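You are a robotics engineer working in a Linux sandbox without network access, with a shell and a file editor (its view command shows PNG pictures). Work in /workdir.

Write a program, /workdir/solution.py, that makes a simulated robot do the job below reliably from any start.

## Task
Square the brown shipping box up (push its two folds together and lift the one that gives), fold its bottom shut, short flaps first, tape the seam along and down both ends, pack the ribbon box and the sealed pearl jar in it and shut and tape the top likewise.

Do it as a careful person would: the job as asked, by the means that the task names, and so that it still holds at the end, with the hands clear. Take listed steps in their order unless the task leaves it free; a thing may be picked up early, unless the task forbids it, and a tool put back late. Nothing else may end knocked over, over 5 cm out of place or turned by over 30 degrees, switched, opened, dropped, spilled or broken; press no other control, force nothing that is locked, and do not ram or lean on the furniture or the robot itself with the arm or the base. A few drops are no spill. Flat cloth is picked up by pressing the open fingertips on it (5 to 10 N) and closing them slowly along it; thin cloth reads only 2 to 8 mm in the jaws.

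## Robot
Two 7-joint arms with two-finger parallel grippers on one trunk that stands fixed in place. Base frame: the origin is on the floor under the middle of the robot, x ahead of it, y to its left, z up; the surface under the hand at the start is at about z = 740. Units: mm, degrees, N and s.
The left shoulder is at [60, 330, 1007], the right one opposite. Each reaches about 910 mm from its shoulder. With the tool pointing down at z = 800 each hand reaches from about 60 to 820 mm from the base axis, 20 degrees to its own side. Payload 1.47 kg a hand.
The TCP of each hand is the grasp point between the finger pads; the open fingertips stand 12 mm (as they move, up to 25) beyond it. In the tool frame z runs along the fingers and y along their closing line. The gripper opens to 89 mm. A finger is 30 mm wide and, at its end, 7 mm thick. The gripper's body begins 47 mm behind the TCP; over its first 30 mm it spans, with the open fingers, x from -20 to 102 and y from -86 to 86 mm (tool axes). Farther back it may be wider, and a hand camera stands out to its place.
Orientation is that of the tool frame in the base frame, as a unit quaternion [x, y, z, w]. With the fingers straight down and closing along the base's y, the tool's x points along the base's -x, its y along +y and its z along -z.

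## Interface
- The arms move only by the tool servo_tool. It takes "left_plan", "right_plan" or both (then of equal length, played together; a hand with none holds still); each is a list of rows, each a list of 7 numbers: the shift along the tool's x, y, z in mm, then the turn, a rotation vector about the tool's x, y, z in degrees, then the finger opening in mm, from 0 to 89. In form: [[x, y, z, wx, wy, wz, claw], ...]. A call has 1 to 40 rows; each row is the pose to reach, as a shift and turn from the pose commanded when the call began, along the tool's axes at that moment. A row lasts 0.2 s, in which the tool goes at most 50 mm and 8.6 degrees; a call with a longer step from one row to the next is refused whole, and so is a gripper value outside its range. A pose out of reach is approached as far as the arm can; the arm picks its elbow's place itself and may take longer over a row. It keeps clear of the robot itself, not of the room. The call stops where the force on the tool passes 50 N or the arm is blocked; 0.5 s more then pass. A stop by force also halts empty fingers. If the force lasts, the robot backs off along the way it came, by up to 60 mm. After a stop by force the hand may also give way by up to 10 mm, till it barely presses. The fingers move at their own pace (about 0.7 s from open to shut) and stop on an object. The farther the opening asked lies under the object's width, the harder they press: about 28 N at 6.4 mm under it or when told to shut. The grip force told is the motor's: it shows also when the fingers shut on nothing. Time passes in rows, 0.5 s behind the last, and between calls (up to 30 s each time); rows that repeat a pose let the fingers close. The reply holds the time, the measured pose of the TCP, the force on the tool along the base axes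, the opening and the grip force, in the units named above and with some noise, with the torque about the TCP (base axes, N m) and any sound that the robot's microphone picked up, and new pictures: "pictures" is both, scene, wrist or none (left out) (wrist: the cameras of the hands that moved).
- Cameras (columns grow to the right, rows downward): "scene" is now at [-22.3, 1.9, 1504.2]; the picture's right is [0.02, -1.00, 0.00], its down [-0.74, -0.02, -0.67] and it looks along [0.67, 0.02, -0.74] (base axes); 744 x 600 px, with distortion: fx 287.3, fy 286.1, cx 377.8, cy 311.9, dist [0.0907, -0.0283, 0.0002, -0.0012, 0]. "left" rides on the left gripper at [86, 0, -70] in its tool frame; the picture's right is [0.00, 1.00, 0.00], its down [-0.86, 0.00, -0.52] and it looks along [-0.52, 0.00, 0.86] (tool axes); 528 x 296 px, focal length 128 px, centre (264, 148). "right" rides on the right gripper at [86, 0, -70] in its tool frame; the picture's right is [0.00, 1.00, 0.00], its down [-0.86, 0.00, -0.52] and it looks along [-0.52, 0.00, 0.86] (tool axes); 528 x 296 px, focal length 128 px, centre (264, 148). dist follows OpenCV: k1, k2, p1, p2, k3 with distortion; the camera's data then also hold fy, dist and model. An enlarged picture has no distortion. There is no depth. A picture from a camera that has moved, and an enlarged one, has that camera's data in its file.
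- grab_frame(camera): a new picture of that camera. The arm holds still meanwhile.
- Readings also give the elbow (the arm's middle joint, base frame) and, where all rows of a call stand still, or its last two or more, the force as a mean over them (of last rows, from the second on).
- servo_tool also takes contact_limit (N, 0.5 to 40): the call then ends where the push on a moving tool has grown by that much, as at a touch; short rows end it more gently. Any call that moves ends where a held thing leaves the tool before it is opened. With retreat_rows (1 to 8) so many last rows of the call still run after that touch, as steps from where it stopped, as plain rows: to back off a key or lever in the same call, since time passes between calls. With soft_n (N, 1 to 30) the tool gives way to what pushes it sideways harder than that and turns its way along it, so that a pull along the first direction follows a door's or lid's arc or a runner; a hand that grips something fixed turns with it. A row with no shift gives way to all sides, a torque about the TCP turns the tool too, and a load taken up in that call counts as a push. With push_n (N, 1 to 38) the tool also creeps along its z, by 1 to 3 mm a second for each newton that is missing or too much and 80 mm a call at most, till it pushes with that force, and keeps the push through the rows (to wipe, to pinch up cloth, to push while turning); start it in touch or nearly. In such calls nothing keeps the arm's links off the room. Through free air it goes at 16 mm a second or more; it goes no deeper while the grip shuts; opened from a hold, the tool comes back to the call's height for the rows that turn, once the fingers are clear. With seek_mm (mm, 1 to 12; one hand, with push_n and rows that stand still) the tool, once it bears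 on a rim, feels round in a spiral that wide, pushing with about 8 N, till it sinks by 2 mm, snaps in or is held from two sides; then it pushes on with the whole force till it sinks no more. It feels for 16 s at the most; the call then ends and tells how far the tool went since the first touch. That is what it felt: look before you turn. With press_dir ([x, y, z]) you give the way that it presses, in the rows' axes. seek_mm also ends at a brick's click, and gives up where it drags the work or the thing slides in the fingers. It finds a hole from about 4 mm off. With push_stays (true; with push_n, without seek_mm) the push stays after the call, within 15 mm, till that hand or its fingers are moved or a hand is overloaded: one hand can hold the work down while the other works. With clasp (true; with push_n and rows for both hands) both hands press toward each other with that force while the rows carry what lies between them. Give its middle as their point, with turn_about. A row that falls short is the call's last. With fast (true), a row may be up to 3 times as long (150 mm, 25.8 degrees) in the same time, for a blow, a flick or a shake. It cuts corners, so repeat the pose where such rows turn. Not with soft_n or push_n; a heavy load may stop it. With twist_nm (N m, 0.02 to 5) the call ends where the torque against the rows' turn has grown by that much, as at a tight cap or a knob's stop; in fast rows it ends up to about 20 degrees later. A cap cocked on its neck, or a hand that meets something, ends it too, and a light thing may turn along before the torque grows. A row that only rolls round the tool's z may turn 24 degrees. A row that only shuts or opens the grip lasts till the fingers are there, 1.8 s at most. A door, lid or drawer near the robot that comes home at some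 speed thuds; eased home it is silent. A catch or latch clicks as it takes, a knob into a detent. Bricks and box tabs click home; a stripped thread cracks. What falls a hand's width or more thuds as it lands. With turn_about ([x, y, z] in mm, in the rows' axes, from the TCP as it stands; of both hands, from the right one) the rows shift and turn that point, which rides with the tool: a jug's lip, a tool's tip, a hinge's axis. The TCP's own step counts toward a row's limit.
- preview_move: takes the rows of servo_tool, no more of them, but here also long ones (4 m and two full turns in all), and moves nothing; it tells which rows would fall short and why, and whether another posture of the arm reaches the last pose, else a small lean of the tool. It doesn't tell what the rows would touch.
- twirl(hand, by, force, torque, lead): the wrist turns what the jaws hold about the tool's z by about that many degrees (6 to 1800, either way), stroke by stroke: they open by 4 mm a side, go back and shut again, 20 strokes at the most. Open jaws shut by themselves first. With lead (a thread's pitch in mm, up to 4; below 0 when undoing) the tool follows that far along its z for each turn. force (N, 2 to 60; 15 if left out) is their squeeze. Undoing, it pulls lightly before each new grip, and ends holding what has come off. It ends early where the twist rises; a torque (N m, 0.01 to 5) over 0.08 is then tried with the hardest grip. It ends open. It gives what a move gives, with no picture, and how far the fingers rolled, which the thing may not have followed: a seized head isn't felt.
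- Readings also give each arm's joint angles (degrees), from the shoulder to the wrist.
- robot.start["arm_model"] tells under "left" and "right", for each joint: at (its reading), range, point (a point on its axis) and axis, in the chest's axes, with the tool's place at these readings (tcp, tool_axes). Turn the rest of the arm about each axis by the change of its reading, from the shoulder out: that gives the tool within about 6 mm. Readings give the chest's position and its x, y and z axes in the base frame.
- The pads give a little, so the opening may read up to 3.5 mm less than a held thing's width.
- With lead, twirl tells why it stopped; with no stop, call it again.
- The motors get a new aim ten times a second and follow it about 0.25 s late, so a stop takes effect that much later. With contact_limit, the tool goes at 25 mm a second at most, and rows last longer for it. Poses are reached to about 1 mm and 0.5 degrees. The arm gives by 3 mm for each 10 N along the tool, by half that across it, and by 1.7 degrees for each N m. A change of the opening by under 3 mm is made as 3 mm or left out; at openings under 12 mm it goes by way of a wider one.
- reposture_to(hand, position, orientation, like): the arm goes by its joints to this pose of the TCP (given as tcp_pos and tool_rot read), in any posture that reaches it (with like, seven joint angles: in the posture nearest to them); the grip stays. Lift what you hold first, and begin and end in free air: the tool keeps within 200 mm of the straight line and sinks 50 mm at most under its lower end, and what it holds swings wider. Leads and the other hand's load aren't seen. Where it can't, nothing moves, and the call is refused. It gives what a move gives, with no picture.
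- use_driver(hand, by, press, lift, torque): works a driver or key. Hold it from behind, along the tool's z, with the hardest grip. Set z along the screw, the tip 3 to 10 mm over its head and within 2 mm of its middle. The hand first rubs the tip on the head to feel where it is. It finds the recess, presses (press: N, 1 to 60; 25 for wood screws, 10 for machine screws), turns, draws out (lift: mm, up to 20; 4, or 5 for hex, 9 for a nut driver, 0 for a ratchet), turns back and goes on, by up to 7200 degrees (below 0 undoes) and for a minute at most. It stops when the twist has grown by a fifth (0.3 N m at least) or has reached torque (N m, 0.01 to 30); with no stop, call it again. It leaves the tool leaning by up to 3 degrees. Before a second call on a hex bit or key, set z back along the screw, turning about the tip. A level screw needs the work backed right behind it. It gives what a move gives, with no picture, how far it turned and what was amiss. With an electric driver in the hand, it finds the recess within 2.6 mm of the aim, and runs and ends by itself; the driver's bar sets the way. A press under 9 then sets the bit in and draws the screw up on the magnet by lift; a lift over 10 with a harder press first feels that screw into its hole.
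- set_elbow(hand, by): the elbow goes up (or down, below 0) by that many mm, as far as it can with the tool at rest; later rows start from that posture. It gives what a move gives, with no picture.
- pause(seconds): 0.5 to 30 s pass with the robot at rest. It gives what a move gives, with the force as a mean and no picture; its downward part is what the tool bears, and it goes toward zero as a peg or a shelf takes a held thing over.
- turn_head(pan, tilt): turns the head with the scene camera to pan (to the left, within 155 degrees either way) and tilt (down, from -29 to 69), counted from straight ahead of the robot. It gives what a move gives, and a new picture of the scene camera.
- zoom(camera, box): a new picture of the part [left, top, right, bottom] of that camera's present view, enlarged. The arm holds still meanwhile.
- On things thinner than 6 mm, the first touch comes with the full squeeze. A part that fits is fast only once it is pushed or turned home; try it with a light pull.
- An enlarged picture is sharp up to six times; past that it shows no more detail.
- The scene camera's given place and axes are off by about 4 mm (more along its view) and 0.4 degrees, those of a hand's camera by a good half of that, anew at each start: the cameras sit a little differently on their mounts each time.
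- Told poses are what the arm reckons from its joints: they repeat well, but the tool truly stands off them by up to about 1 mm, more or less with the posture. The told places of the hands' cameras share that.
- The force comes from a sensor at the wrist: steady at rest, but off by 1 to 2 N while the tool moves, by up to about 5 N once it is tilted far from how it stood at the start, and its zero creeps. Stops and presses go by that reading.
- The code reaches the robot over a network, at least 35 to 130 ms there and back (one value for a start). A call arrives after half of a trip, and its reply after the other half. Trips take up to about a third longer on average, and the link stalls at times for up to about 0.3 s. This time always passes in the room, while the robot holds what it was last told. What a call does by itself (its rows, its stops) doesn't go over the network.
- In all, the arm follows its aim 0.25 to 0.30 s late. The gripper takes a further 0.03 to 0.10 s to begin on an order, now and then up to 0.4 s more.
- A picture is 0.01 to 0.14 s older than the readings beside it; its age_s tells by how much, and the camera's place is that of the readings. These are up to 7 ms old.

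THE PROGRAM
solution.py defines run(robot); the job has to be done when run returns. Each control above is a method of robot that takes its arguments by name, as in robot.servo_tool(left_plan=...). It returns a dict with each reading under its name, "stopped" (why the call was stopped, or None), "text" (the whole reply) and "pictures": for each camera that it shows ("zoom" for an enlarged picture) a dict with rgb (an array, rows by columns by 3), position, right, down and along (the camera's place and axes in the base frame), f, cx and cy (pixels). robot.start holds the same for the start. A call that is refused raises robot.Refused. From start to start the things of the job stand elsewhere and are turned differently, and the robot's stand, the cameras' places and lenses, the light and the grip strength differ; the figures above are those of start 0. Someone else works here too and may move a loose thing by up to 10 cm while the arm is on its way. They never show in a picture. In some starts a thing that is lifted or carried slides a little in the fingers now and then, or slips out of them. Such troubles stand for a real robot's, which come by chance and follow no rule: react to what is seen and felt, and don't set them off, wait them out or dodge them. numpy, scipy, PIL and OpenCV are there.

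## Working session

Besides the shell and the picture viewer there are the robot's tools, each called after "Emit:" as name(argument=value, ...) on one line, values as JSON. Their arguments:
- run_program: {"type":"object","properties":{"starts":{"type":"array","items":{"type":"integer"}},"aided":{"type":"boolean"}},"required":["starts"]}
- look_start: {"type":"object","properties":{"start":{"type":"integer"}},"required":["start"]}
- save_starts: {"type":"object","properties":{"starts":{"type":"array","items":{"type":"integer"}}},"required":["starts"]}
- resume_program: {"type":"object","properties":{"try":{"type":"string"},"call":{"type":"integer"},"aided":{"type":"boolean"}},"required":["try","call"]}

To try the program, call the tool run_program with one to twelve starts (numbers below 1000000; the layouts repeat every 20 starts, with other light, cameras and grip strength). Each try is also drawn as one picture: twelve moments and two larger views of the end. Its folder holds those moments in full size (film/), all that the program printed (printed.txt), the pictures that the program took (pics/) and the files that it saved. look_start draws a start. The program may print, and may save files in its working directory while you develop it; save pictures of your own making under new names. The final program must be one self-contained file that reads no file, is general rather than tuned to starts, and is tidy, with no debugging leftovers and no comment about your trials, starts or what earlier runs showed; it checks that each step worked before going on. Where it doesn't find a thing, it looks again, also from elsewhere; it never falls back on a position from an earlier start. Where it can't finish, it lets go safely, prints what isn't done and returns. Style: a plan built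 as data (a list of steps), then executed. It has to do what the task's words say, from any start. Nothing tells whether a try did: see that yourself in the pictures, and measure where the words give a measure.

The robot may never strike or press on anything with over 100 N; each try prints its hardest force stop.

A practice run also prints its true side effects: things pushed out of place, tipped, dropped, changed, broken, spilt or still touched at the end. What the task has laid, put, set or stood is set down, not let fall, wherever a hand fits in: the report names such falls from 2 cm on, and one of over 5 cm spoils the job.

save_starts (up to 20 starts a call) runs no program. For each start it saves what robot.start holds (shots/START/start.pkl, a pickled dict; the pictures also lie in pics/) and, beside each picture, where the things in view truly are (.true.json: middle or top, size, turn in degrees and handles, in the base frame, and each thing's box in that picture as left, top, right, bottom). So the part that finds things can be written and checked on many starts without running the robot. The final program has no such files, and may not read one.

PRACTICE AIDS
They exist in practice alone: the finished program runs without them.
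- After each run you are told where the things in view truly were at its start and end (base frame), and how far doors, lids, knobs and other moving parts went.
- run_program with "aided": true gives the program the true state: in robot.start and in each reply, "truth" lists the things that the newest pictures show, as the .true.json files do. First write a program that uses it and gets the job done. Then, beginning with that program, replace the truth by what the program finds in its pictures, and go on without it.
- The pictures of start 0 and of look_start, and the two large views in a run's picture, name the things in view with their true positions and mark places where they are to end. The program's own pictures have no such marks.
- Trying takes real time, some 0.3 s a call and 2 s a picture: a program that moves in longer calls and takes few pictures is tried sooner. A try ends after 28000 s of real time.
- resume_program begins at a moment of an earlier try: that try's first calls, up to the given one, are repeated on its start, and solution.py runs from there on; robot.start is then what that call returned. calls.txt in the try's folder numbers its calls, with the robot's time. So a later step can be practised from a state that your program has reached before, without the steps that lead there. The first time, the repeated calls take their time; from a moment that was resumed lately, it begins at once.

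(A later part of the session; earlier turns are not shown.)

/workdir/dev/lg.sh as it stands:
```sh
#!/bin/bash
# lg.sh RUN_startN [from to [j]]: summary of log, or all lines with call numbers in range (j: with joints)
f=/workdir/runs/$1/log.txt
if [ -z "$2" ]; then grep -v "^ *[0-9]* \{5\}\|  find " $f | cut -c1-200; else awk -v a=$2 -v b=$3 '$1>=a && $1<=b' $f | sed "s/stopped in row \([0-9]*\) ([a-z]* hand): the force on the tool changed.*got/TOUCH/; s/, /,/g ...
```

```bash
cd /workdir; cat src/eyes.py; cat src/hooks.py
```

```text
# ---------------------------------------------------------------- pictures

TABLE = 740.0


def block(x, y, z):
    return np.array([(i, j, k) for i in x for j in y for k in z], float)


def drum(x, y, radius, heights):
    return np.array([(x + radius * cs(a)[0], y + radius * cs(a)[1], z) for a in range(0, 360, 12) for z in heights])


def ramp(values, middle, width):
    return np.clip((values - middle) / width + 0.5, 0, 1)


class View:
    """A picture with its camera. For each colour it tells what speaks for it (1) and against it (-1) at each pixel."""

    def __init__(self, picture, mount=np.eye(4), table=None):
        self.camera = pose(picture["position"], np.column_stack([picture[axis] for axis in ("right", "down", "along")])) @ mount
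        self.f, self.centre = picture["f"], vec(picture["cx"], picture["cy"])
        rgb = cv2.GaussianBlur(picture["rgb"].astype(np.float32), (0, 0), 0.8)
        logs, burnt = np.log(rgb + 4), (rgb[..., :2].max(2) > 248) & (rgb[..., 1] > 228)
        tint = np.dstack([logs[..., 0] - logs[..., 1], logs[..., 2] - logs[..., 1], logs.mean(2)])
        self.shape = tint.shape[:2]
        self.table = self.table_tint(tint, burnt) if table is None else table
        cool = rgb[..., 2] > rgb[..., 0] + 3        # what is overexposed is mint if it is cool, else the table
        tint[burnt & cool, 0] -= 0.07
        tint[burnt & ~cool, :2] = self.table[:2]
        red, blue, light = (tint - self.table).transpose(2, 0, 1)
        self.light, self.red, warm = light, red, red - blue
        brown, crimson, black = ramp(warm, 0.18, 0.12), ramp(red + np.minimum(blue, 0), 0.36, 0.16), ramp(-light, 0.75, 0.3)
        black = cv2.morphologyEx((black * (1 - brown)).astype(np.float32), cv2.MORPH_OPEN, cv2.getStructuringElement(cv2.MORPH_ELLIPSE, (13, 13)))
        orange = ramp(warm, 0.62, 0.15) * (1 - crimson)
        mint, navy = ramp(-red, 0.09, 0.05) * (blue < 0.25), ramp(blue, 0.26, 0.1) * (red < -0.04)
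        bare = (1 - brown) * ramp(warm, -0.09, 0.03) * (red > -0.08) * (light > -1.1)
        self.colours = {"table": bare * ramp(warm, -0.04, 0.02), "card": brown * (1 - orange) * (1 - crimson) - bare, "brown": 2 * brown - 1,
                        "roll": orange + crimson - bare, "red": 2 * crimson - 1, "black": 2 * black - 1,
                        "mint": np.maximum(mint, navy) - bare, "navy": 2 * navy - 1, "green": mint}

    def table_tint(self, tint, burnt):
        points = block(np.arange(300, 580, 10), np.arange(-400, 520, 10), [TABLE])[None]
        patch = self.level(tint, points)[self.level(~burnt, points) > 0.99]
        return np.median(patch[patch[:, 2] >= np.median(patch[:, 2])], axis=0)

    def pixels(self, points):
        local = (points - self.camera[:3, 3]) @ self.camera[:3, :3]
        return self.centre + self.f * local[..., :2] / np.maximum(local[..., 2:], 5)

    def rays(self):
        """A far point on the line of sight of each pixel."""
        grid = np.dstack(np.indices(self.shape)[::-1])
        return carry(self.camera, 1000 * np.dstack([(grid - self.centre) / self.f, np.ones(self.shape)]))

    def level(self, image, points):
        """The image's values at a grid of points."""
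        return cv2.remap(image.astype(np.float32), self.pixels(points).astype(np.float32), None, cv2.INTER_LINEAR)

    def outline(self, solids):
        mask = np.zeros(self.shape, np.uint8)
        for solid in solids:
            corners = np.round(16 * np.clip(self.pixels(solid), -4000, 4000)).astype(np.int32)
            cv2.fillConvexPoly(mask, cv2.convexHull(corners), 1, shift=4)
        return mask

    def match(self, parts):
        """How far the picture bears out parts, given as {colour: convex solids}: pixels for less those against, and all."""
        total = np.zeros(2)
        for colour, solids in parts.items():
            mask = self.outline(solids)
            total += vec(cv2.mean(self.colours[colour], mask)[0], 1) * cv2.countNonZero(mask)
        return total

    def fit(self, model, start, steps):
        """The model's values that match best near `start`, and the share of its outline that agrees."""
        best = climb(lambda values: self.match(model(values))[0], start, steps)
        agreeing, area = self.match(model(best))
        return best, agreeing / max(area, 1)


def climb(score, start, steps):
    best = vec(*start)
    for size in (1, 0.3):
        simplex = np.vstack([best, best + size * np.diag(steps)])
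        best = minimize(lambda values: -score(values), best, method="Nelder-Mead",
                        options=dict(initial_simplex=simplex, xatol=0.15, fatol=np.inf, maxfev=70 * len(best))).x
    return best


FINGERS = [block((-15, 15), (-6.5, 6.5), (-8, 23)), block((-9, 9), (-13, 13), (-8, 16))]
AROUND_FINGERS = [block((-21, 21), (-16, 16), (8, 33))]


def finger_offset(view, hand):
    """How far from their expected place the shut fingers show, across the line of sight (mm)."""
    def score(values):
        T = shifted(hand, view.camera[:3, :2] @ values)
        fingers = [carry(T, solid) for solid in FINGERS]
        return 2 * view.match({"black": fingers})[0] - view.match({"black": fingers + [carry(T, AROUND_FINGERS[0])]})[0]

    grid = block(range(-30, 31, 5), range(-30, 31, 5), [0])[:, :2]
    return climb(score, max(grid, key=score), (3, 3))


def mount_error(sightings):
    """The camera's true pose in its told frame, from (point, offset at which it shows), both in that frame."""
    spread = vec(4, 4, 6, *np.radians([0.4] * 3))
    rows, offsets = [], []
    for point, offset in sightings:
        across = np.column_stack([np.eye(2), -point[:2] / point[2]])
        rows.append(across @ np.hstack([-np.eye(3), np.cross(np.eye(3), point)]) * spread)
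        offsets.append(offset)
    A, b = np.vstack(rows), np.concatenate(offsets)
    error = np.linalg.solve(A.T @ A + 0.5 * np.eye(6), A.T @ b)
    return pose(error[:3] * spread[:3], Rot.from_rotvec(error[3:] * spread[3:]).as_matrix()), np.abs(A @ error - b).max()


# ---------------------------------------------------------------- finding things
# Each is first spotted by a patch of colour (`mark` in its frame, `size` wide), then its outline is fitted.

HUB = drum(-104, 60, 35.5, [25])
THINGS = {
    "flat box": dict(colour="card", mark=(0, 0, 5), size=220, rest=0, turns=range(-90, 90, 10), least=0.75,
                     parts={"card": [block((-131, 131), (-171, 171), (2, 7))]}),
    "tape gun": dict(colour="red", mark=(-104, 60, 25), size=60, rest=29, turns=range(-180, 180, 6), least=0.6,
                     parts={"red": [HUB, block((-294, -166), (21, 41), (-14, 14))], "roll": [drum(-104, 60, 53, (-24, 24))]}),
    "ribbon box": dict(colour="green", mark=(0, 0, 48), size=50, rest=0, turns=range(-90, 90, 10), least=0.6,
                       parts={"mint": [block((-50, 50), (-24, 24), (0, 48))]}),
    "pearl jar": dict(colour="navy", mark=(0, 0, 62), size=40, rest=0, turns=[0], least=0.4,
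                      parts={"navy": [drum(0, 0, 25, (56, 62))]}),
}
CELL = 5
AREA = block(range(100, 900, CELL), range(-600, 700, CELL), [TABLE]).reshape(800 // CELL, -1, 3)


def parts_at(parts, T):
    return {colour: [carry(T, solid) for solid in solids] for colour, solids in parts.items()}


def find(view, name, where):
    """The thing's frame if it shows in the part `where` of AREA, else None."""
    thing = THINGS[name]
    mark, cells = vec(*thing["mark"]), thing["size"] // CELL | 1
    patch = cv2.blur(view.level(view.colours[thing["colour"]], AREA + (thing["rest"] + mark[2]) * UP), (cells, cells))
    x, y, _ = AREA[np.unravel_index(np.argmax(np.where(where, patch, -2)), patch.shape)]

    def frame(values):
        return spot(*values[:2], TABLE + thing["rest"], values[2]) @ pose((-mark[0], -mark[1], 0))

    def model(values):
        return parts_at(thing["parts"], frame(values))

    starts = sorted(((x, y, yaw) for yaw in thing["turns"]), key=lambda values: -view.match(model(values))[0])
    values, share = max((view.fit(model, start, (8, 8, 5)) for start in starts[:2]), key=lambda fit: fit[1])
    if share < thing["least"]:
        return None
    return short_panel_left(view, frame(values)) if name == "flat box" else frame(values)


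def short_panel_left(view, F):
    """The flat box's frame, turned so that the slits between its upper flaps lie left of the middle."""
    def slit(y):
        strips = carry(F, block([*range(-120, -70, 4), *range(74, 124, 4)], np.arange(y - 9, y + 10), [8])).reshape(-1, 19, 3)
        return np.ptp(view.level(view.light, strips), axis=1).mean()

    return F if slit(30) > slit(-30) else F @ spot(0, 0, 0, 180)


# ---------------------------------------------------------------- the standing box

LONG, SHORT, FLAP, CARD = 204.0, 144.0, 70.0, 3.5
LYING, INVERTED, UPRIGHT = 104.0, 131.0, 64.0       # height of the walls' middle in each stance
RIM = 64.0                                          # from the walls' middle to the shut flaps' face


def box_solids(stance, sealed, skew, flaps):
    """The box in its frame; flaps are the near, far, left and right upper ones' angles."""
    half, slant = vec(LONG + 1, SHORT + 1) / 2, np.tan(np.radians(skew))
    if stance == LYING:
        tube = block((-RIM if sealed else -INVERTED, INVERTED), (-half[1], half[1]), (0, LONG + CARD))
        return [tube + np.outer(tube[:, 2] - LYING, slant * Y)]
    top = stance + RIM
    rim = block((-1, 1), (-1, 1), [0])[[0, 1, 3, 2]] * vec(*half, 0)
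    solids = [np.vstack([rim[[k - 1, k]] + z * UP for z in (3 * sealed, top - 7)]) for k in range(4)] + [rim + 3 * UP] * sealed
    for outward, angle in zip((-X, X, Y, -Y), flaps):
        hinge, width, drop = (LONG / 2, SHORT - 11, 6) if outward[0] else (SHORT / 2, LONG - 10, 2)
        axes = np.column_stack([outward, np.cross(UP, outward), UP]) @ turn(Y, -angle)
        solids.append(carry(pose(hinge * outward + (top - drop) * UP, axes),
                            block((-CARD / 2, CARD / 2), (-width / 2, width / 2), (0, FLAP - 1))))
    return [solid + np.outer(solid[:, 1], slant * X) for solid in solids]


def find_box(view, guess, stance, sealed, flaps):
    """The box's frame and flap angles, with how well they match; or None."""
    def model(values):
        return parts_at({"card": box_solids(stance, sealed, values[3], values[4:])}, spot(*values[:2], TABLE, values[2]))

    def rough(values):
        return model([*values, 0, *flaps])

    def score(values):
        return view.match(model(values))[0] - np.abs(values[3:] - usual) @ vec(5, 3, 3, 3, 3)

    starts = [(*(guess[:2, 3] + shift[:2]), yaw_of(guess)) for shift in block(*[range(-120, 121, 30)] * 2, [0])]
    values, _ = view.fit(rough, max(starts, key=lambda values: view.match(rough(values))[0]), (15, 15, 8))
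    usual = vec(0, *flaps)
    values = vec(*values, *usual)
    for _ in range(2):
        values = climb(score, values, (5, 5, 3, 4, 15, 15, 15, 15))
    outline = view.outline(model(values)["card"])
    rim = cv2.dilate(outline, np.ones((15, 15), np.uint8)) - outline
    inside, outside = view.colours["card"][outline > 0], view.colours["card"][rim > 0]
    if (inside > 0.5).mean() < 0.3 or (inside < -0.5).mean() > 0.06 or (outside > 0.5).mean() > 0.25:
        return None
    return score(values) - 15 * np.linalg.norm(values[:2] - guess[:2, 3]), spot(*values[:2], TABLE, values[2]), values[3], values[4:]


def tape_contrast(view, B, top):
    """How much redder or glossier than the card beside it the seam shows, at its palest place from the near wall to the far end."""
    path = np.vstack([block([-LONG / 2 - 2], [0], top - np.arange(16, 41, 6)), block(range(-90, 91, 10), [0], [top])])

    def across(ys):
        return view.level(view.red + 0.25 * view.light, carry(B, path[:, None] + np.outer(ys, Y))).mean(1)

    return (np.minimum(across((-12, -9, -6)), across((6, 9, 12))) - across((-44, -40, -36, 36, 40, 44))).min()


def chart(view):
    """The x of the table's near edge, and the cells of AREA in which the bare table shows."""
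    light = view.level(view.light, AREA)
    profile = np.median(light[:, np.abs(AREA[0, :, 1] - 50) < 350], axis=1)
    edge = AREA[np.argmax((profile[4:] - profile[:-4])[:50]) + 3, 0, 0]
    lines = cv2.morphologyEx(view.light.astype(np.float32), cv2.MORPH_BLACKHAT, np.ones((7, 7), np.uint8))
    return edge, view.level(view.colours["table"] * (lines < 0.1), AREA) > 0.6


class Eyes:
    """Takes the pictures."""

    def __init__(self, rig):
        self.rig, self.mount, self.tables, self.head = rig, np.eye(4), {}, None

    def view(self, camera, picture, mount):
        view = View(picture, mount, self.tables.get(camera))
        self.tables.setdefault(camera, view.table)
        return view

    def turn(self, pan=3):
        self.head = self.rig.call("turn_head", pan=pan, tilt=52)["pictures"]["scene"]

    def zoom(self, points):
        """The head camera's view, enlarged round these points."""
        head, size = self.head, vec(*self.head["rgb"].shape[1::-1])
        local = (points - head["position"]) @ np.column_stack([head[axis] for axis in ("right", "down", "along")])
        slopes = local[:, :2] / local[:, 2:]
        pixels = vec(head["cx"], head["cy"]) + head["f"] * slopes * (1 + head["dist"][0] * (slopes ** 2).sum(1, keepdims=True))
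        half = size * min(0.5, (np.ptp(pixels, axis=0) / size).max() / 2)
        middle = np.clip((pixels.min(0) + pixels.max(0)) / 2, half, size - half)
        reply = self.rig.call("zoom", camera="scene", box=[int(edge) for edge in (*(middle - half), *(middle + half))])
        return self.view("scene", reply["pictures"]["zoom"], self.mount)

    def wide(self):
        return self.zoom(np.vstack([block((190,), (-420, 500), [TABLE]), block((820,), (-520, 620), [TABLE])]))

    def wrist(self, side):
        return self.view(side, self.rig.call("grab_frame", camera=side)["pictures"][side], np.eye(4))

    def calibrate(self):
        """Find how the head camera truly sits, from where it sees the fingertips."""
        self.mount, sightings = np.eye(4), []
        for x, y, z in ((430, 120, 850), (310, 75, 1000)):
            self.rig.go({side: placed(leaning(-sign * Y, 35, X), (0, 0, TIP[2]), vec(x, 50 + sign * y, z)) for side, sign in SIDES.items()},
                        hold=3, claw=dict.fromkeys(SIDES, 0))
            view = self.zoom(block((x - 60, x + 60), (-20 - y, 120 + y), [z]))
            for side in SIDES:
                hand = self.rig.at(side)
                sightings.append((carry(np.linalg.inv(view.camera) @ hand, (0, 0, 15)), finger_offset(view, hand)))
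        self.rig.park()
        self.mount, misfit = mount_error(sightings)
        if misfit > 2:
            raise Failed("the fingertips were not seen clearly")


# ================================================================ DEV HOOKS
import pickle, traceback
STEPS, TRIES, VERBOSE, FIRST, PATCH = 99, 1, False, None, {}
DEV = {"n": 0, "truth": {}, "rig": None, "log": []}


def note(*a, loud=True):
    line = " ".join(str(x) for x in a).replace("np.float64", "")
    open("log.txt", "a").write(f"{DEV['n']:4d} {line}\n")
    if loud and VERBOSE:
        print(line)


def r1(v):
    return np.round(np.asarray(v, float), 1).tolist()


_call = Rig.call
def call(self, name, **kw):
    r = _call(self, name, **kw); DEV["n"] += 1; DEV["rig"] = self
    if r.get("pictures") and r.get("truth"):
        DEV["truth"] = {t["name"].replace("brown shipping box", "box"): t for t in r["truth"]}
    where = [f.name + ":" + str(f.lineno) for f in traceback.extract_stack()[:-1] if "solution" in f.filename and f.name not in ("play", "work", "go", "run", "feel", "call", "wrapped")][-2:]
    heard = "".join(l for l in r["text"].splitlines() if l.startswith("heard"))
    if name == "servo_tool":
        note("   ", where[-1] if where else "", *(f"{s[0]}{np.round(self.at(s)[:3, 3]).astype(int).tolist()} F{r1(self.force(s))} w{self.width(s):.1f}" for s in SIDES if s + "_plan" in kw or np.abs(self.force(s)).max() > 5),
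             "J4=%d" % r["left_joint angles"][3] if r["left_joint angles"][3] > 172 else "", "E=%d" % r["left_elbow"][1] if r["left_elbow"][1] > 400 else "", r["stopped"] or "", heard, "|", *(np.round(r[s + "_joint angles"]).astype(int).tolist() + ["e"] + np.round(r[s + "_elbow"]).astype(int).tolist() for s in SIDES if s + "_plan" in kw), loud=False)
    else:
        note("   ", name, kw.get("camera", ""), where, heard, ("E=%d" % r["left_elbow"][1], round(self.elbow_swing()), np.round(r["left_joint angles"]).astype(int).tolist(), r["stopped"]) if name == "set_elbow" else "", loud=False)
    return r
Rig.call = call


def true_box():
    T = DEV["truth"]
    def mid(side):
        for k, f in ((f"box {side} wall", "centre"), (f"box {side} bottom flap", "pivot"), (f"box {side} top flap", "pivot")):
            if k in T:
                return vec(*T[k][f])
        return vec(*T["box"]["centre"]) if side == "front" and "box" in T else None
    L, R, F, K = (mid(s) for s in ("left", "right", "front", "back"))
    c = (L + R) / 2 if L is not None and R is not None else (F + K) / 2 if F is not None and K is not None else None
    flaps = " ".join("".join(w[0] for w in k.split()[1:]) + f"={t['now']:.0f}" for k, t in sorted(T.items()) if k.startswith("box") and "now" in t and abs(t["now"]) > 3 and k not in ("box back wall", "box right wall"))
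    return None if c is None else r1(c), T.get("box inside", {}).get("yaw"), flaps


def truth_of(name):
    T = DEV["truth"]
    if name == "flat box" and "box inside" in T:
        t = T["box inside"]; u = vec(*cs(t["yaw"]), 0); O = vec(*t["top"][:2], 740) + 55 * np.cross(UP, u)
        return spot(*(O + 70 * u), t["yaw"] + 90)
    t = T.get({"tape gun": "red tape gun", "pearl jar": "sealed pearl jar"}.get(name, name))
    return t and (spot(*t["centre"][:2], 769, t["yaw"]) @ pose((142, -50.5, 0)) if name == "tape gun" else spot(*t["centre"][:2], 740, t["yaw"]))


_find = find
def find(view, name, where):
    T, G = _find(view, name, where), truth_of(name)
    note("  find", name, None if T is None else (r1(T[:2, 3]), round(yaw_of(T))), "" if T is None or G is None else ("err", r1((T - G)[:2, 3]), round((yaw_of(T) - yaw_of(G) + 90) % 180 - 90, 1)), loud=False)
    return T


_find_box = find_box
def find_box(view, guess, stance, sealed, flaps):
    r = _find_box(view, guess, stance, sealed, flaps)
    note("  box", stance, r and (round(r[0]), r1(r[1][:2, 3]), round(yaw_of(r[1]), 1), round(r[2], 1), np.round(r[3]).tolist()), "true", *true_box(), loud=False)
    return r


_check = Gun.check_grip
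def check_grip(self):
    try:
        _check(self)
    finally:
        note("  slip", r1(self.slip), "seen", r1(self.seen), "grip", self.rig.reply["left_grasp_force"], self.width)
Gun.check_grip = check_grip


_layout = Bench.layout
def layout(self, without, inertia):
    r = _layout(self, without, inertia)
    note("  layout", self.edge, self.foot, without, r and ((r1(r[0][-1][:2, 3]), round(yaw_of(r[0][-1]))) if r[0] else "stay", r[1:]))
    return r
Bench.layout = layout


def pack_bench(b):
    d = dict(b.__dict__); v = d["view"]
    d["view"] = dict(camera=v.camera, f=v.f, centre=v.centre, shape=v.shape)
    return d


def unpack_bench(d):
    b = Bench.__new__(Bench); b.__dict__.update(d)
    if d:
        b.view = View.__new__(View); b.view.__dict__.update(d["view"])
    return b


_tc = tape_contrast
def tape_contrast(view, B, top):
    r = _tc(view, B, top); note("  tape contrast", round(float(r), 2)); return r


def state(job):
    return {k: v for k, v in job.__dict__.items() if k not in ("rig", "eyes", "bench", "put_down")}, job.bench and pack_bench(job.bench), {k: v for k, v in job.eyes.__dict__.items() if k != "rig"}


RESUME = None
_run = run
def run(robot):
    global ATTEMPTS
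    ATTEMPTS = TRIES
    first, saved = 0, None
    if RESUME:
        first, DEV["n"], saved = pickle.loads(__import__("zlib").decompress(__import__("base64").b64decode(RESUME)))
        first = FIRST or first; saved[0].update(PATCH)
    def wrap(k, title, step):
        def wrapped(job, *a):
            if saved and k == first and job.bench is None:
                job.__dict__.update(saved[0]); job.bench = unpack_bench(saved[1] or {}); job.eyes.__dict__.update(saved[2])
                job.rig.claw = {s: float(np.clip(job.rig.width(s), 0, 89)) * (job.rig.reply[s + "_grasp_force"] < 10) for s in SIDES}
            s = state(job); s[2]["head"] = s[2]["head"] and {**s[2]["head"], "rgb": np.zeros(s[2]["head"]["rgb"].shape, np.uint8)}
            pickle.dump((k, DEV["n"], s), open(f"state_{k:02d}_{DEV['n']:03d}.pkl", "wb"))
            note(f"== {k} {title} t={job.rig.reply['t']:.0f}")
            try:
                step(job, *a)
            except Failed as e:
                note("!! FAILED", e, [(f.name, f.lineno) for f in traceback.extract_tb(e.__traceback__)][1:]); raise
        return wrapped
    PLAN[:] = [(title, wrap(k, title, step), *a) for k, (title, step, *a) in enumerate(PLAN)][first:STEPS]
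    try:
        _run(robot)
    except Exception as e:
        print("CRASH", repr(e)[:200], [(f.name, f.lineno) for f in traceback.extract_tb(e.__traceback__)][1:])
```

```bash
cd /workdir; dev/lg.sh 054_start56 150 262 | cut -c1-220
```

```text
 150 bring:757 l[326,278,1055] F[1.7,0.9,-1.5] w22.0 
 151 bring:757 l[260,286,1076] F[2.0,0.8,-1.3] w22.0 
 152 bring:757 l[260,286,1077] F[1.9,0.9,-1.4] w22.0 
 153 grab_frame left ['check_grip:725','wrist:484'] 
 153 slip [0.7,0.3,3.1,0.7] seen [4.2,4.1,-1.6] grip 20.0 22.0
 154 zoom scene ['box_view:1077','zoom:477'] 
 155 bring:763 l[257,192,1070] F[1.5,1.2,-1.4] w22.0 
 156 bring:763 l[256,135,1067] F[1.7,1.1,-1.5] w22.0 
 157 grab_frame left ['check_grip:725','wrist:484'] 
 157 slip [0.6,0.7,3.3,0.5] seen [4.2,4.1,-1.6] grip 20.1 22.0
 158 bring:765 l[257,134,1067] F[1.6,1.0,-1.3] w22.0 
 159 press_seam:802 r[415,115,1021] F[-0.3,0.6,0.0] w85.9 
 160 press_seam:804 r[416,115,976] F[-0.1,0.7,0.3] w85.9 
 161 press_seam:805 r[416,118,960] F[-1.1,0.3,7.9] w66.3 
 162 press_seam:811 r[416,117,957] F[-0.4,0.0,8.7] w67.3 
 163 press_seam:811 r[416,118,954] F[-0.7,0.6,10.6] w67.6 
 164 press_seam:811 r[416,118,952] F[-0.8,-0.3,11.8] w67.9 
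 165 press_seam:811 r[416,118,951] F[-1.4,-1.2,14.0] w68.8 
 166 press_seam:811 r[416,118,951] F[-1.5,-0.8,16.5] w68.8 
 167 press_seam:811 r[416,118,951] F[-1.6,-1.0,17.7] w69.1 
 168 press_seam:811 r[416,118,950] F[-2.0,-1.1,18.9] w69.8 
 169 tape_seam:859 l[248,136,1066] F[1.8,1.0,-1.3] w22.0 r[416,118,950] F[-1.9,-1.2,19.0] w69.8 
 170 settle:836 l[252,135,1066] F[1.7,1.1,-1.3] w22.0 r[416,118,950] F[-2.1,-1.1,19.0] w69.8 
 171 settle:836 l[255,135,1066] F[1.4,1.2,-1.3] w22.0 r[416,118,950] F[-1.8,-1.2,18.9] w69.8 
 172 settle:836 l[257,135,1066] F[-0.4,1.4,-1.6] w22.0 r[416,118,950] F[-1.8,-1.2,18.9] w69.8 
 173 settle:836 l[260,134,1066] F[-1.8,2.0,-1.3] w22.0 r[416,118,950] F[-1.7,-1.0,18.8] w69.8 
 174 settle:836 l[262,134,1066] F[-2.7,1.7,-1.0] w22.3 r[416,118,950] F[-1.7,-1.0,18.7] w69.8 heard: rip 
 175 settle:836 l[263,134,1066] F[-2.9,1.7,-1.2] w22.3 r[416,118,950] F[-1.7,-1.0,18.8] w69.8 
 176 settle:836 l[264,134,1065] F[-3.1,1.7,-1.1] w22.3 r[417,119,950] F[-2.0,-1.0,19.0] w69.8 
 177 settle:836 l[264,133,1065] F[-3.1,1.9,-1.0] w22.3 r[417,119,950] F[-2.2,-1.2,19.2] w69.8 
 178 settle:836 l[266,133,1065] F[-3.3,1.7,-0.9] w22.9 r[417,119,950] F[-2.1,-1.1,19.1] w69.8 
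 179 tape_seam:861 l[267,133,1139] F[1.6,0.8,-1.5] w22.0 r[417,119,950] F[-2.2,-1.1,19.2] w69.8 heard: rip 
 180 tape_seam:864 l[264,134,1135] F[1.4,1.1,2.9] w22.0 r[417,119,950] F[-2.1,-1.1,19.0] w69.8 heard: rip 
 181 settle:836 l[263,134,1135] F[0.9,1.3,7.3] w22.0 r[417,119,950] F[-2.0,-0.9,19.2] w69.8 
 182 settle:836 l[264,134,1135] F[0.4,1.0,9.7] w22.0 r[417,119,950] F[-2.0,-0.9,19.0] w69.8 
 183 tape_seam:864 l[285,131,1135] F[0.2,1.5,9.6] w22.0 r[417,119,950] F[-1.9,-0.6,18.9] w69.8 heard: rip 
 184 tape_seam:864 l[305,129,1135] F[0.4,1.3,9.9] w22.0 r[417,119,950] F[-1.7,-0.5,18.9] w69.8 heard: rip 
 185 release_seam:815 l[305,129,1135] F[0.5,0.5,9.5] w22.0 r[416,115,987] F[-0.5,0.0,-0.2] w79.7 
 186 release_seam:816 l[306,129,1135] F[0.6,0.6,9.2] w22.0 r[396,-54,1006] F[-0.2,0.5,-0.3] w79.7 
 187 tape_seam:868 l[366,122,1138] F[0.3,1.3,10.2] w22.0 heard: rip,rip 
 188 tape_seam:868 l[444,112,1137] F[0.3,1.8,10.2] w22.0 heard: rip,rip 
 189 settle:836 l[444,112,1137] F[0.3,1.6,10.3] w22.0 
 190 settle:836 l[444,112,1137] F[0.3,1.7,10.3] w22.0 
 191 settle:836 l[444,112,1137] F[0.4,1.6,8.2] w22.0 
 192 grab_frame left ['check_grip:725','wrist:484'] 
 192 slip [0.8,0.9,3.7,0.1] seen [4.2,4.1,-1.6] grip 19.5 22.0
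 193 tape_seam:868 l[531,101,1122] F[0.7,1.2,4.4] w22.0 heard: rip,rip 
 194 settle:836 l[531,101,1122] F[1.1,1.2,5.6] w22.0 
 195 settle:836 l[531,101,1122] F[1.3,1.3,5.7] w22.0 
 196 tape_seam:868 l[610,91,1086] F[1.3,1.2,1.7] w22.0 heard: rip 
 197 settle:836 l[610,92,1085] F[2.0,1.0,3.9] w22.0 
 198 settle:836 l[610,92,1085] F[1.9,1.0,4.1] w22.0 
 199 settle:836 l[610,91,1085] F[2.0,1.0,5.1] w22.0 
 200 tape_seam:872 r[316,-44,1006] F[-0.2,0.3,0.1] w79.7 
 201 press_seam:802 r[338,123,1019] F[-0.4,0.4,-0.1] w85.6 
 202 press_seam:804 r[337,124,976] F[-0.5,0.1,0.5] w85.6 
 203 press_seam:805 r[336,125,954] F[-0.3,0.3,0.1] w65.7 
 204 press_seam:811 r[336,125,953] F[-0.6,0.6,4.4] w66.0 
 205 press_seam:811 r[336,126,952] F[-1.7,-0.8,10.4] w67.3 
 206 press_seam:811 r[336,127,952] F[-2.8,-1.6,15.3] w67.9 
 207 press_seam:811 r[336,127,952] F[-2.9,-1.9,16.8] w67.9 
 208 press_seam:811 r[336,127,952] F[-3.1,-1.7,18.3] w68.8 
 209 round_edge:848 l[613,92,1084] F[1.4,1.4,4.8] w22.0 r[336,127,952] F[-3.0,-1.3,18.0] w68.8 heard: rip 
 210 round_edge:848 l[615,91,1083] F[1.1,1.5,5.8] w22.3 r[336,127,952] F[-2.8,-1.4,17.9] w68.8 
 211 round_edge:848 l[618,91,1083] F[0.6,1.4,5.2] w22.3 r[336,127,952] F[-2.9,-1.3,17.9] w68.8 
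 212 round_edge:848 l[621,91,1083] F[0.4,1.2,5.4] w22.3 r[336,127,952] F[-2.8,-1.2,18.0] w68.5 
 213 round_edge:848 l[625,90,1082] F[1.1,0.7,5.3] w22.3 r[336,128,952] F[-2.8,-1.1,17.9] w68.5 
 214 round_edge:848 l[627,90,1082] F[0.5,0.8,4.9] w22.3 r[336,128,952] F[-2.6,-0.9,17.9] w68.5 
 215 round_edge:848 l[632,90,1080] F[4.0,0.3,2.0] w22.0 r[336,128,952] F[-2.8,-0.6,17.7] w68.5 
 216 round_edge:848 l[633,90,1078] F[4.8,0.4,0.6] w22.0 r[336,128,952] F[-3.0,-0.7,17.9] w68.5 heard: rip 
 217 round_edge:848 l[632,90,1074] F[4.0,0.3,-1.2] w22.3 r[336,128,952] F[-2.8,-0.7,17.8] w68.5 
 218 round_edge:848 l[631,90,1071] F[5.3,0.3,-1.1] w22.3 r[336,128,952] F[-3.1,-0.7,17.8] w68.5 
 219 round_edge:848 l[629,91,1068] F[5.5,0.3,-1.0] w22.9 r[336,128,952] F[-3.0,-0.5,17.9] w68.5 
 220 settle:836 l[627,91,1068] F[5.6,0.5,-1.1] w23.2 r[336,128,952] F[-2.9,-0.8,17.8] w68.5 
 221 settle:836 l[625,92,1068] F[5.6,0.2,-1.2] w23.6 r[336,128,952] F[-2.9,-0.9,18.0] w68.5 
 222 tape_seam:878 l[625,92,1036] F[5.7,0.2,-1.0] w23.6 r[336,128,952] F[-2.8,-0.8,17.9] w68.5 heard: rip,rip 
 223 tape_seam:878 l[625,92,1016] F[5.3,0.4,-1.1] w23.6 r[336,128,952] F[-2.9,-0.7,17.8] w68.5 
 224 tape_seam:881 l[613,91,1028] F[2.9,1.0,-1.7] w23.6 r[336,128,952] F[-2.8,-0.7,17.8] w68.5 
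 225 tape_seam:884 l[619,91,1040] F[1.3,1.0,-1.6] w22.3 r[336,128,952] F[-2.6,-0.7,17.8] w68.5 
 226 tape_seam:886 l[592,94,1115] F[1.5,1.2,-1.7] w22.3 r[336,128,952] F[-2.6,-0.9,18.0] w68.8 
 227 tape_seam:886 l[574,96,1166] F[1.4,1.0,-1.7] w22.0 r[336,128,952] F[-2.6,-0.8,17.9] w68.5 heard: snap 
 228 release_seam:815 r[336,125,990] F[-0.3,0.6,-0.1] w79.7 
 229 release_seam:816 r[316,-44,1011] F[-0.3,0.2,0.2] w79.7 
 230 tape_seam:888 l[488,107,1175] F[1.2,1.0,-1.5] w22.0 
 231 tape_seam:888 l[430,114,1180] F[1.6,0.9,-1.6] w22.0 
 232 grab_frame left ['check_grip:725','wrist:484'] 
 232 slip [2.4,0.2,1.5,1.1] seen [4.2,4.1,-1.6] grip 19.3 22.0
 233 put_back:773 l[430,191,1181] F[1.7,0.7,-1.4] w22.0 
 234 put_back:773 l[429,272,1142] F[0.9,0.9,-1.8] w22.0 
 235 put_back:773 l[426,349,1096] F[-0.2,1.4,-3.2] w22.0 
 236 put_back:773 l[425,426,1048] F[-0.9,1.2,-4.5] w22.0 
 237 put_back:773 l[423,472,1019] F[-1.7,0.8,-5.3] w22.0 
 238 grab_frame left ['check_grip:725','wrist:484'] 
 238 slip [10.8,0.4,22.0,-1.1] seen [4.2,4.1,-1.6] grip 19.9 22.0
 239 put_back:775 l[417,474,977] F[-1.3,0.4,-4.9] w22.0 
 240 put_back:775 l[414,474,950] F[-1.2,0.6,-4.8] w22.0 
 241 put_back:776 l[414,474,939] F[-1.2,0.6,-4.0] w22.0 TOUCH 
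 242 put_back:777 l[502,459,769] F[-0.8,-1.3,2.4] w22.0 E=456 stopped in row 27 (left hand): the force on the tool passed its limit at 50 N (the readings are from after the stop); the comman
 242 !! FAILED stopped in row 27 (left hand): the force on the tool passed its limit at 50 N (the readings are from after the stop); the commanded pose is now the measured one [('tape',1266)
 243 grab_frame left ['check_grip:725','wrist:484'] 
 243 slip [11.0,0.8,18.6,-1.0] seen [4.2,4.1,-1.6] grip 20.1 22.0
 244 put_back:773 l[501,460,862] F[0.4,-0.5,-3.0] w22.0 
 245 put_back:773 l[501,460,956] F[0.5,-0.4,-3.0] w22.0 
 246 put_back:773 l[478,464,988] F[0.6,-0.5,-3.0] w22.0 
 247 set_elbow ['put_down:1285','put_back:773'] ('E=281',-45,[-54,-17,31,131,19,55,-43],None)
 248 put_back:773 l[438,471,1011] F[-0.6,0.7,-4.5] w22.0 
 249 put_back:773 l[415,475,1026] F[-1.2,0.6,-4.9] w22.0 
 250 grab_frame left ['check_grip:725','wrist:484'] 
 250 slip [14.2,0.3,27.7,-1.8] seen [4.2,4.1,-1.6] grip 20.0 22.0
 251 put_back:775 l[412,474,982] F[-1.5,0.4,-4.3] w22.0 
 252 put_back:775 l[410,474,953] F[-0.9,0.6,-4.6] w22.0 
 253 put_back:776 l[411,474,931] F[-1.2,0.6,-3.6] w22.0 TOUCH 
 254 put_back:777 l[504,458,770] F[0.5,-0.6,-1.6] w22.0 E=420 
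 255 grip:195 l[504,458,771] F[0.8,-0.8,1.1] w53.9 E=421 
 256 put_back:779 l[505,458,870] F[0.9,-0.7,1.0] w53.9 
 257 park:203 l[504,458,1050] F[1.1,-0.6,1.1] w53.9 r[317,-44,1050] F[-0.3,0.6,-0.3] w79.7 
 258 park:205 l[380,400,1130] F[-0.3,0.2,0.1] w53.9 r[380,-330,1131] F[-0.4,0.2,0.0] w79.7 
 259 reposture_to ['park:208','reposture:212'] 
 259 == 5 tape the bottom t=446
 260 zoom scene ['box_view:1077','zoom:477'] 
 260 box 131.0 (59011,[391.4,119.0],(-6.3),(4.3),[90.0,90.0,90.0,95.0]) true [394.0,119.5,899.5] 173.0 bbf=90 fbf=90 lbf=96 rbf=96
 261 zoom scene ['box_view:1077','zoom:477'] 
 261 tape contrast 0.1
 261 == 6 have the gun in its place t=446
 261 == 7 lay the box on its end t=446
 262 zoom scene ['box_view:1077','zoom:477'] 
 262 box 131.0 (59032,[390.3,118.8],(-6.3),(4.6),[90.0,90.0,86.0,95.0]) true [394.0,119.5,899.5] 173.0 bbf=90 fbf=90 lbf=96 rbf=96
```

```bash
cd /workdir; dev/lg.sh 054_start56 236 256 j | cut -c1-420; ls runs/054_start56 | head -30; grep -n "^ *24[0-3]" runs/054_start56/calls.txt | cut -c1-600
```

```text
 236 put_back:773 l[425,426,1048]  | [-27,29,20,73,-8,134,-1 e 232,397,1240]
 237 put_back:773 l[423,472,1019]  | [-28,23,23,85,-22,122,-16 e 210,388,1258]
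 238 grab_frame left ['check_grip:725','wrist:484'] 
 238 slip [10.8,0.4,22.0,-1.1] seen [4.2,4.1,-1.6] grip 19.9 22.0
 239 put_back:775 l[417,474,977]  | [-33,13,22,102,-17,102,-18 e 164,374,1282]
 240 put_back:775 l[414,474,950]  | [-36,6,22,112,-13,89,-20 e 136,361,1293]
 241 put_back:776 l[414,474,939]  TOUCH | [-35,7,22,114,-13,87,-19 e 138,362,1292]
 242 put_back:777 l[502,459,769]  E=456 stopped in row 27 (left hand): the force on the tool passed its limit at 50 N (the readings are from after the stop); the commanded pose is now the me
 242 !! FAILED stopped in row 27 (left hand): the force on the tool passed its limit at 50 N (the readings are from after the stop); the commanded pose is now the measured one [('tape',1266)
 243 grab_frame left ['check_grip:725','wrist:484'] 
 243 slip [11.0,0.8,18.6,-1.0] seen [4.2,4.1,-1.6] grip 20.1 22.0
 244 put_back:773 l[501,460,862]  | [-58,-3,43,146,54,16,-74 e 104,332,1301]
 245 put_back:773 l[501,460,956]  | [-59,-19,38,142,46,36,-64 e 60,267,1298]
 246 put_back:773 l[478,464,988]  | [-68,-20,43,130,25,57,-48 e 70,258,1296]
 247 set_elbow ['put_down:1285','put_back:773'] ('E=281',-45,[-54,-17,31,131,19,55,-43],None)
 248 put_back:773 l[438,471,1011]  | [-56,-4,38,111,-4,85,-27 e 99,330,1302]
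 249 put_back:773 l[415,475,1026]  | [-52,8,41,100,-16,105,-19 e 136,371,1292]
 250 grab_frame left ['check_grip:725','wrist:484'] 
 250 slip [14.2,0.3,27.7,-1.8] seen [4.2,4.1,-1.6] grip 20.0 22.0
 251 put_back:775 l[412,474,982]  | [-54,3,39,111,-12,92,-22 e 120,355,1298]
 252 put_back:775 l[410,474,953]  | [-54,1,38,118,-10,83,-22 e 112,347,1300]
 253 put_back:776 l[411,474,931]  TOUCH | [-54,2,38,120,-11,80,-22 e 117,353,1298]
 254 put_back:777 l[504,458,770]  E=420 | [-51,20,36,136,124,8,-153 e 171,420,1268]
 255 grip:195 l[504,458,771]  E=421 | [-52,20,36,135,122,7,-151 e 170,421,1268]
 256 put_back:779 l[505,458,870]  | [-68,-5,52,146,81,18,-99 e 102,322,1302]
calls.txt
film
film.png
log.txt
pics
printed.txt
solution.py
state_00_000.pkl
state_01_015.pkl
state_02_047.pkl
state_03_086.pkl
state_04_101.pkl
state_05_113.pkl
state_05_128.pkl
state_05_259.pkl
state_06_261.pkl
state_07_261.pkl
state_08_281.pkl
state_09_301.pkl
state_10_332.pkl
state_11_349.pkl
state_12_369.pkl
state_13_387.pkl
state_14_410.pkl
state_15_533.pkl
240:240 406.8 s servo_tool
241:241 408.9 s servo_tool
242:242 414.8 s servo_tool
243:243 414.9 s grab_frame
```

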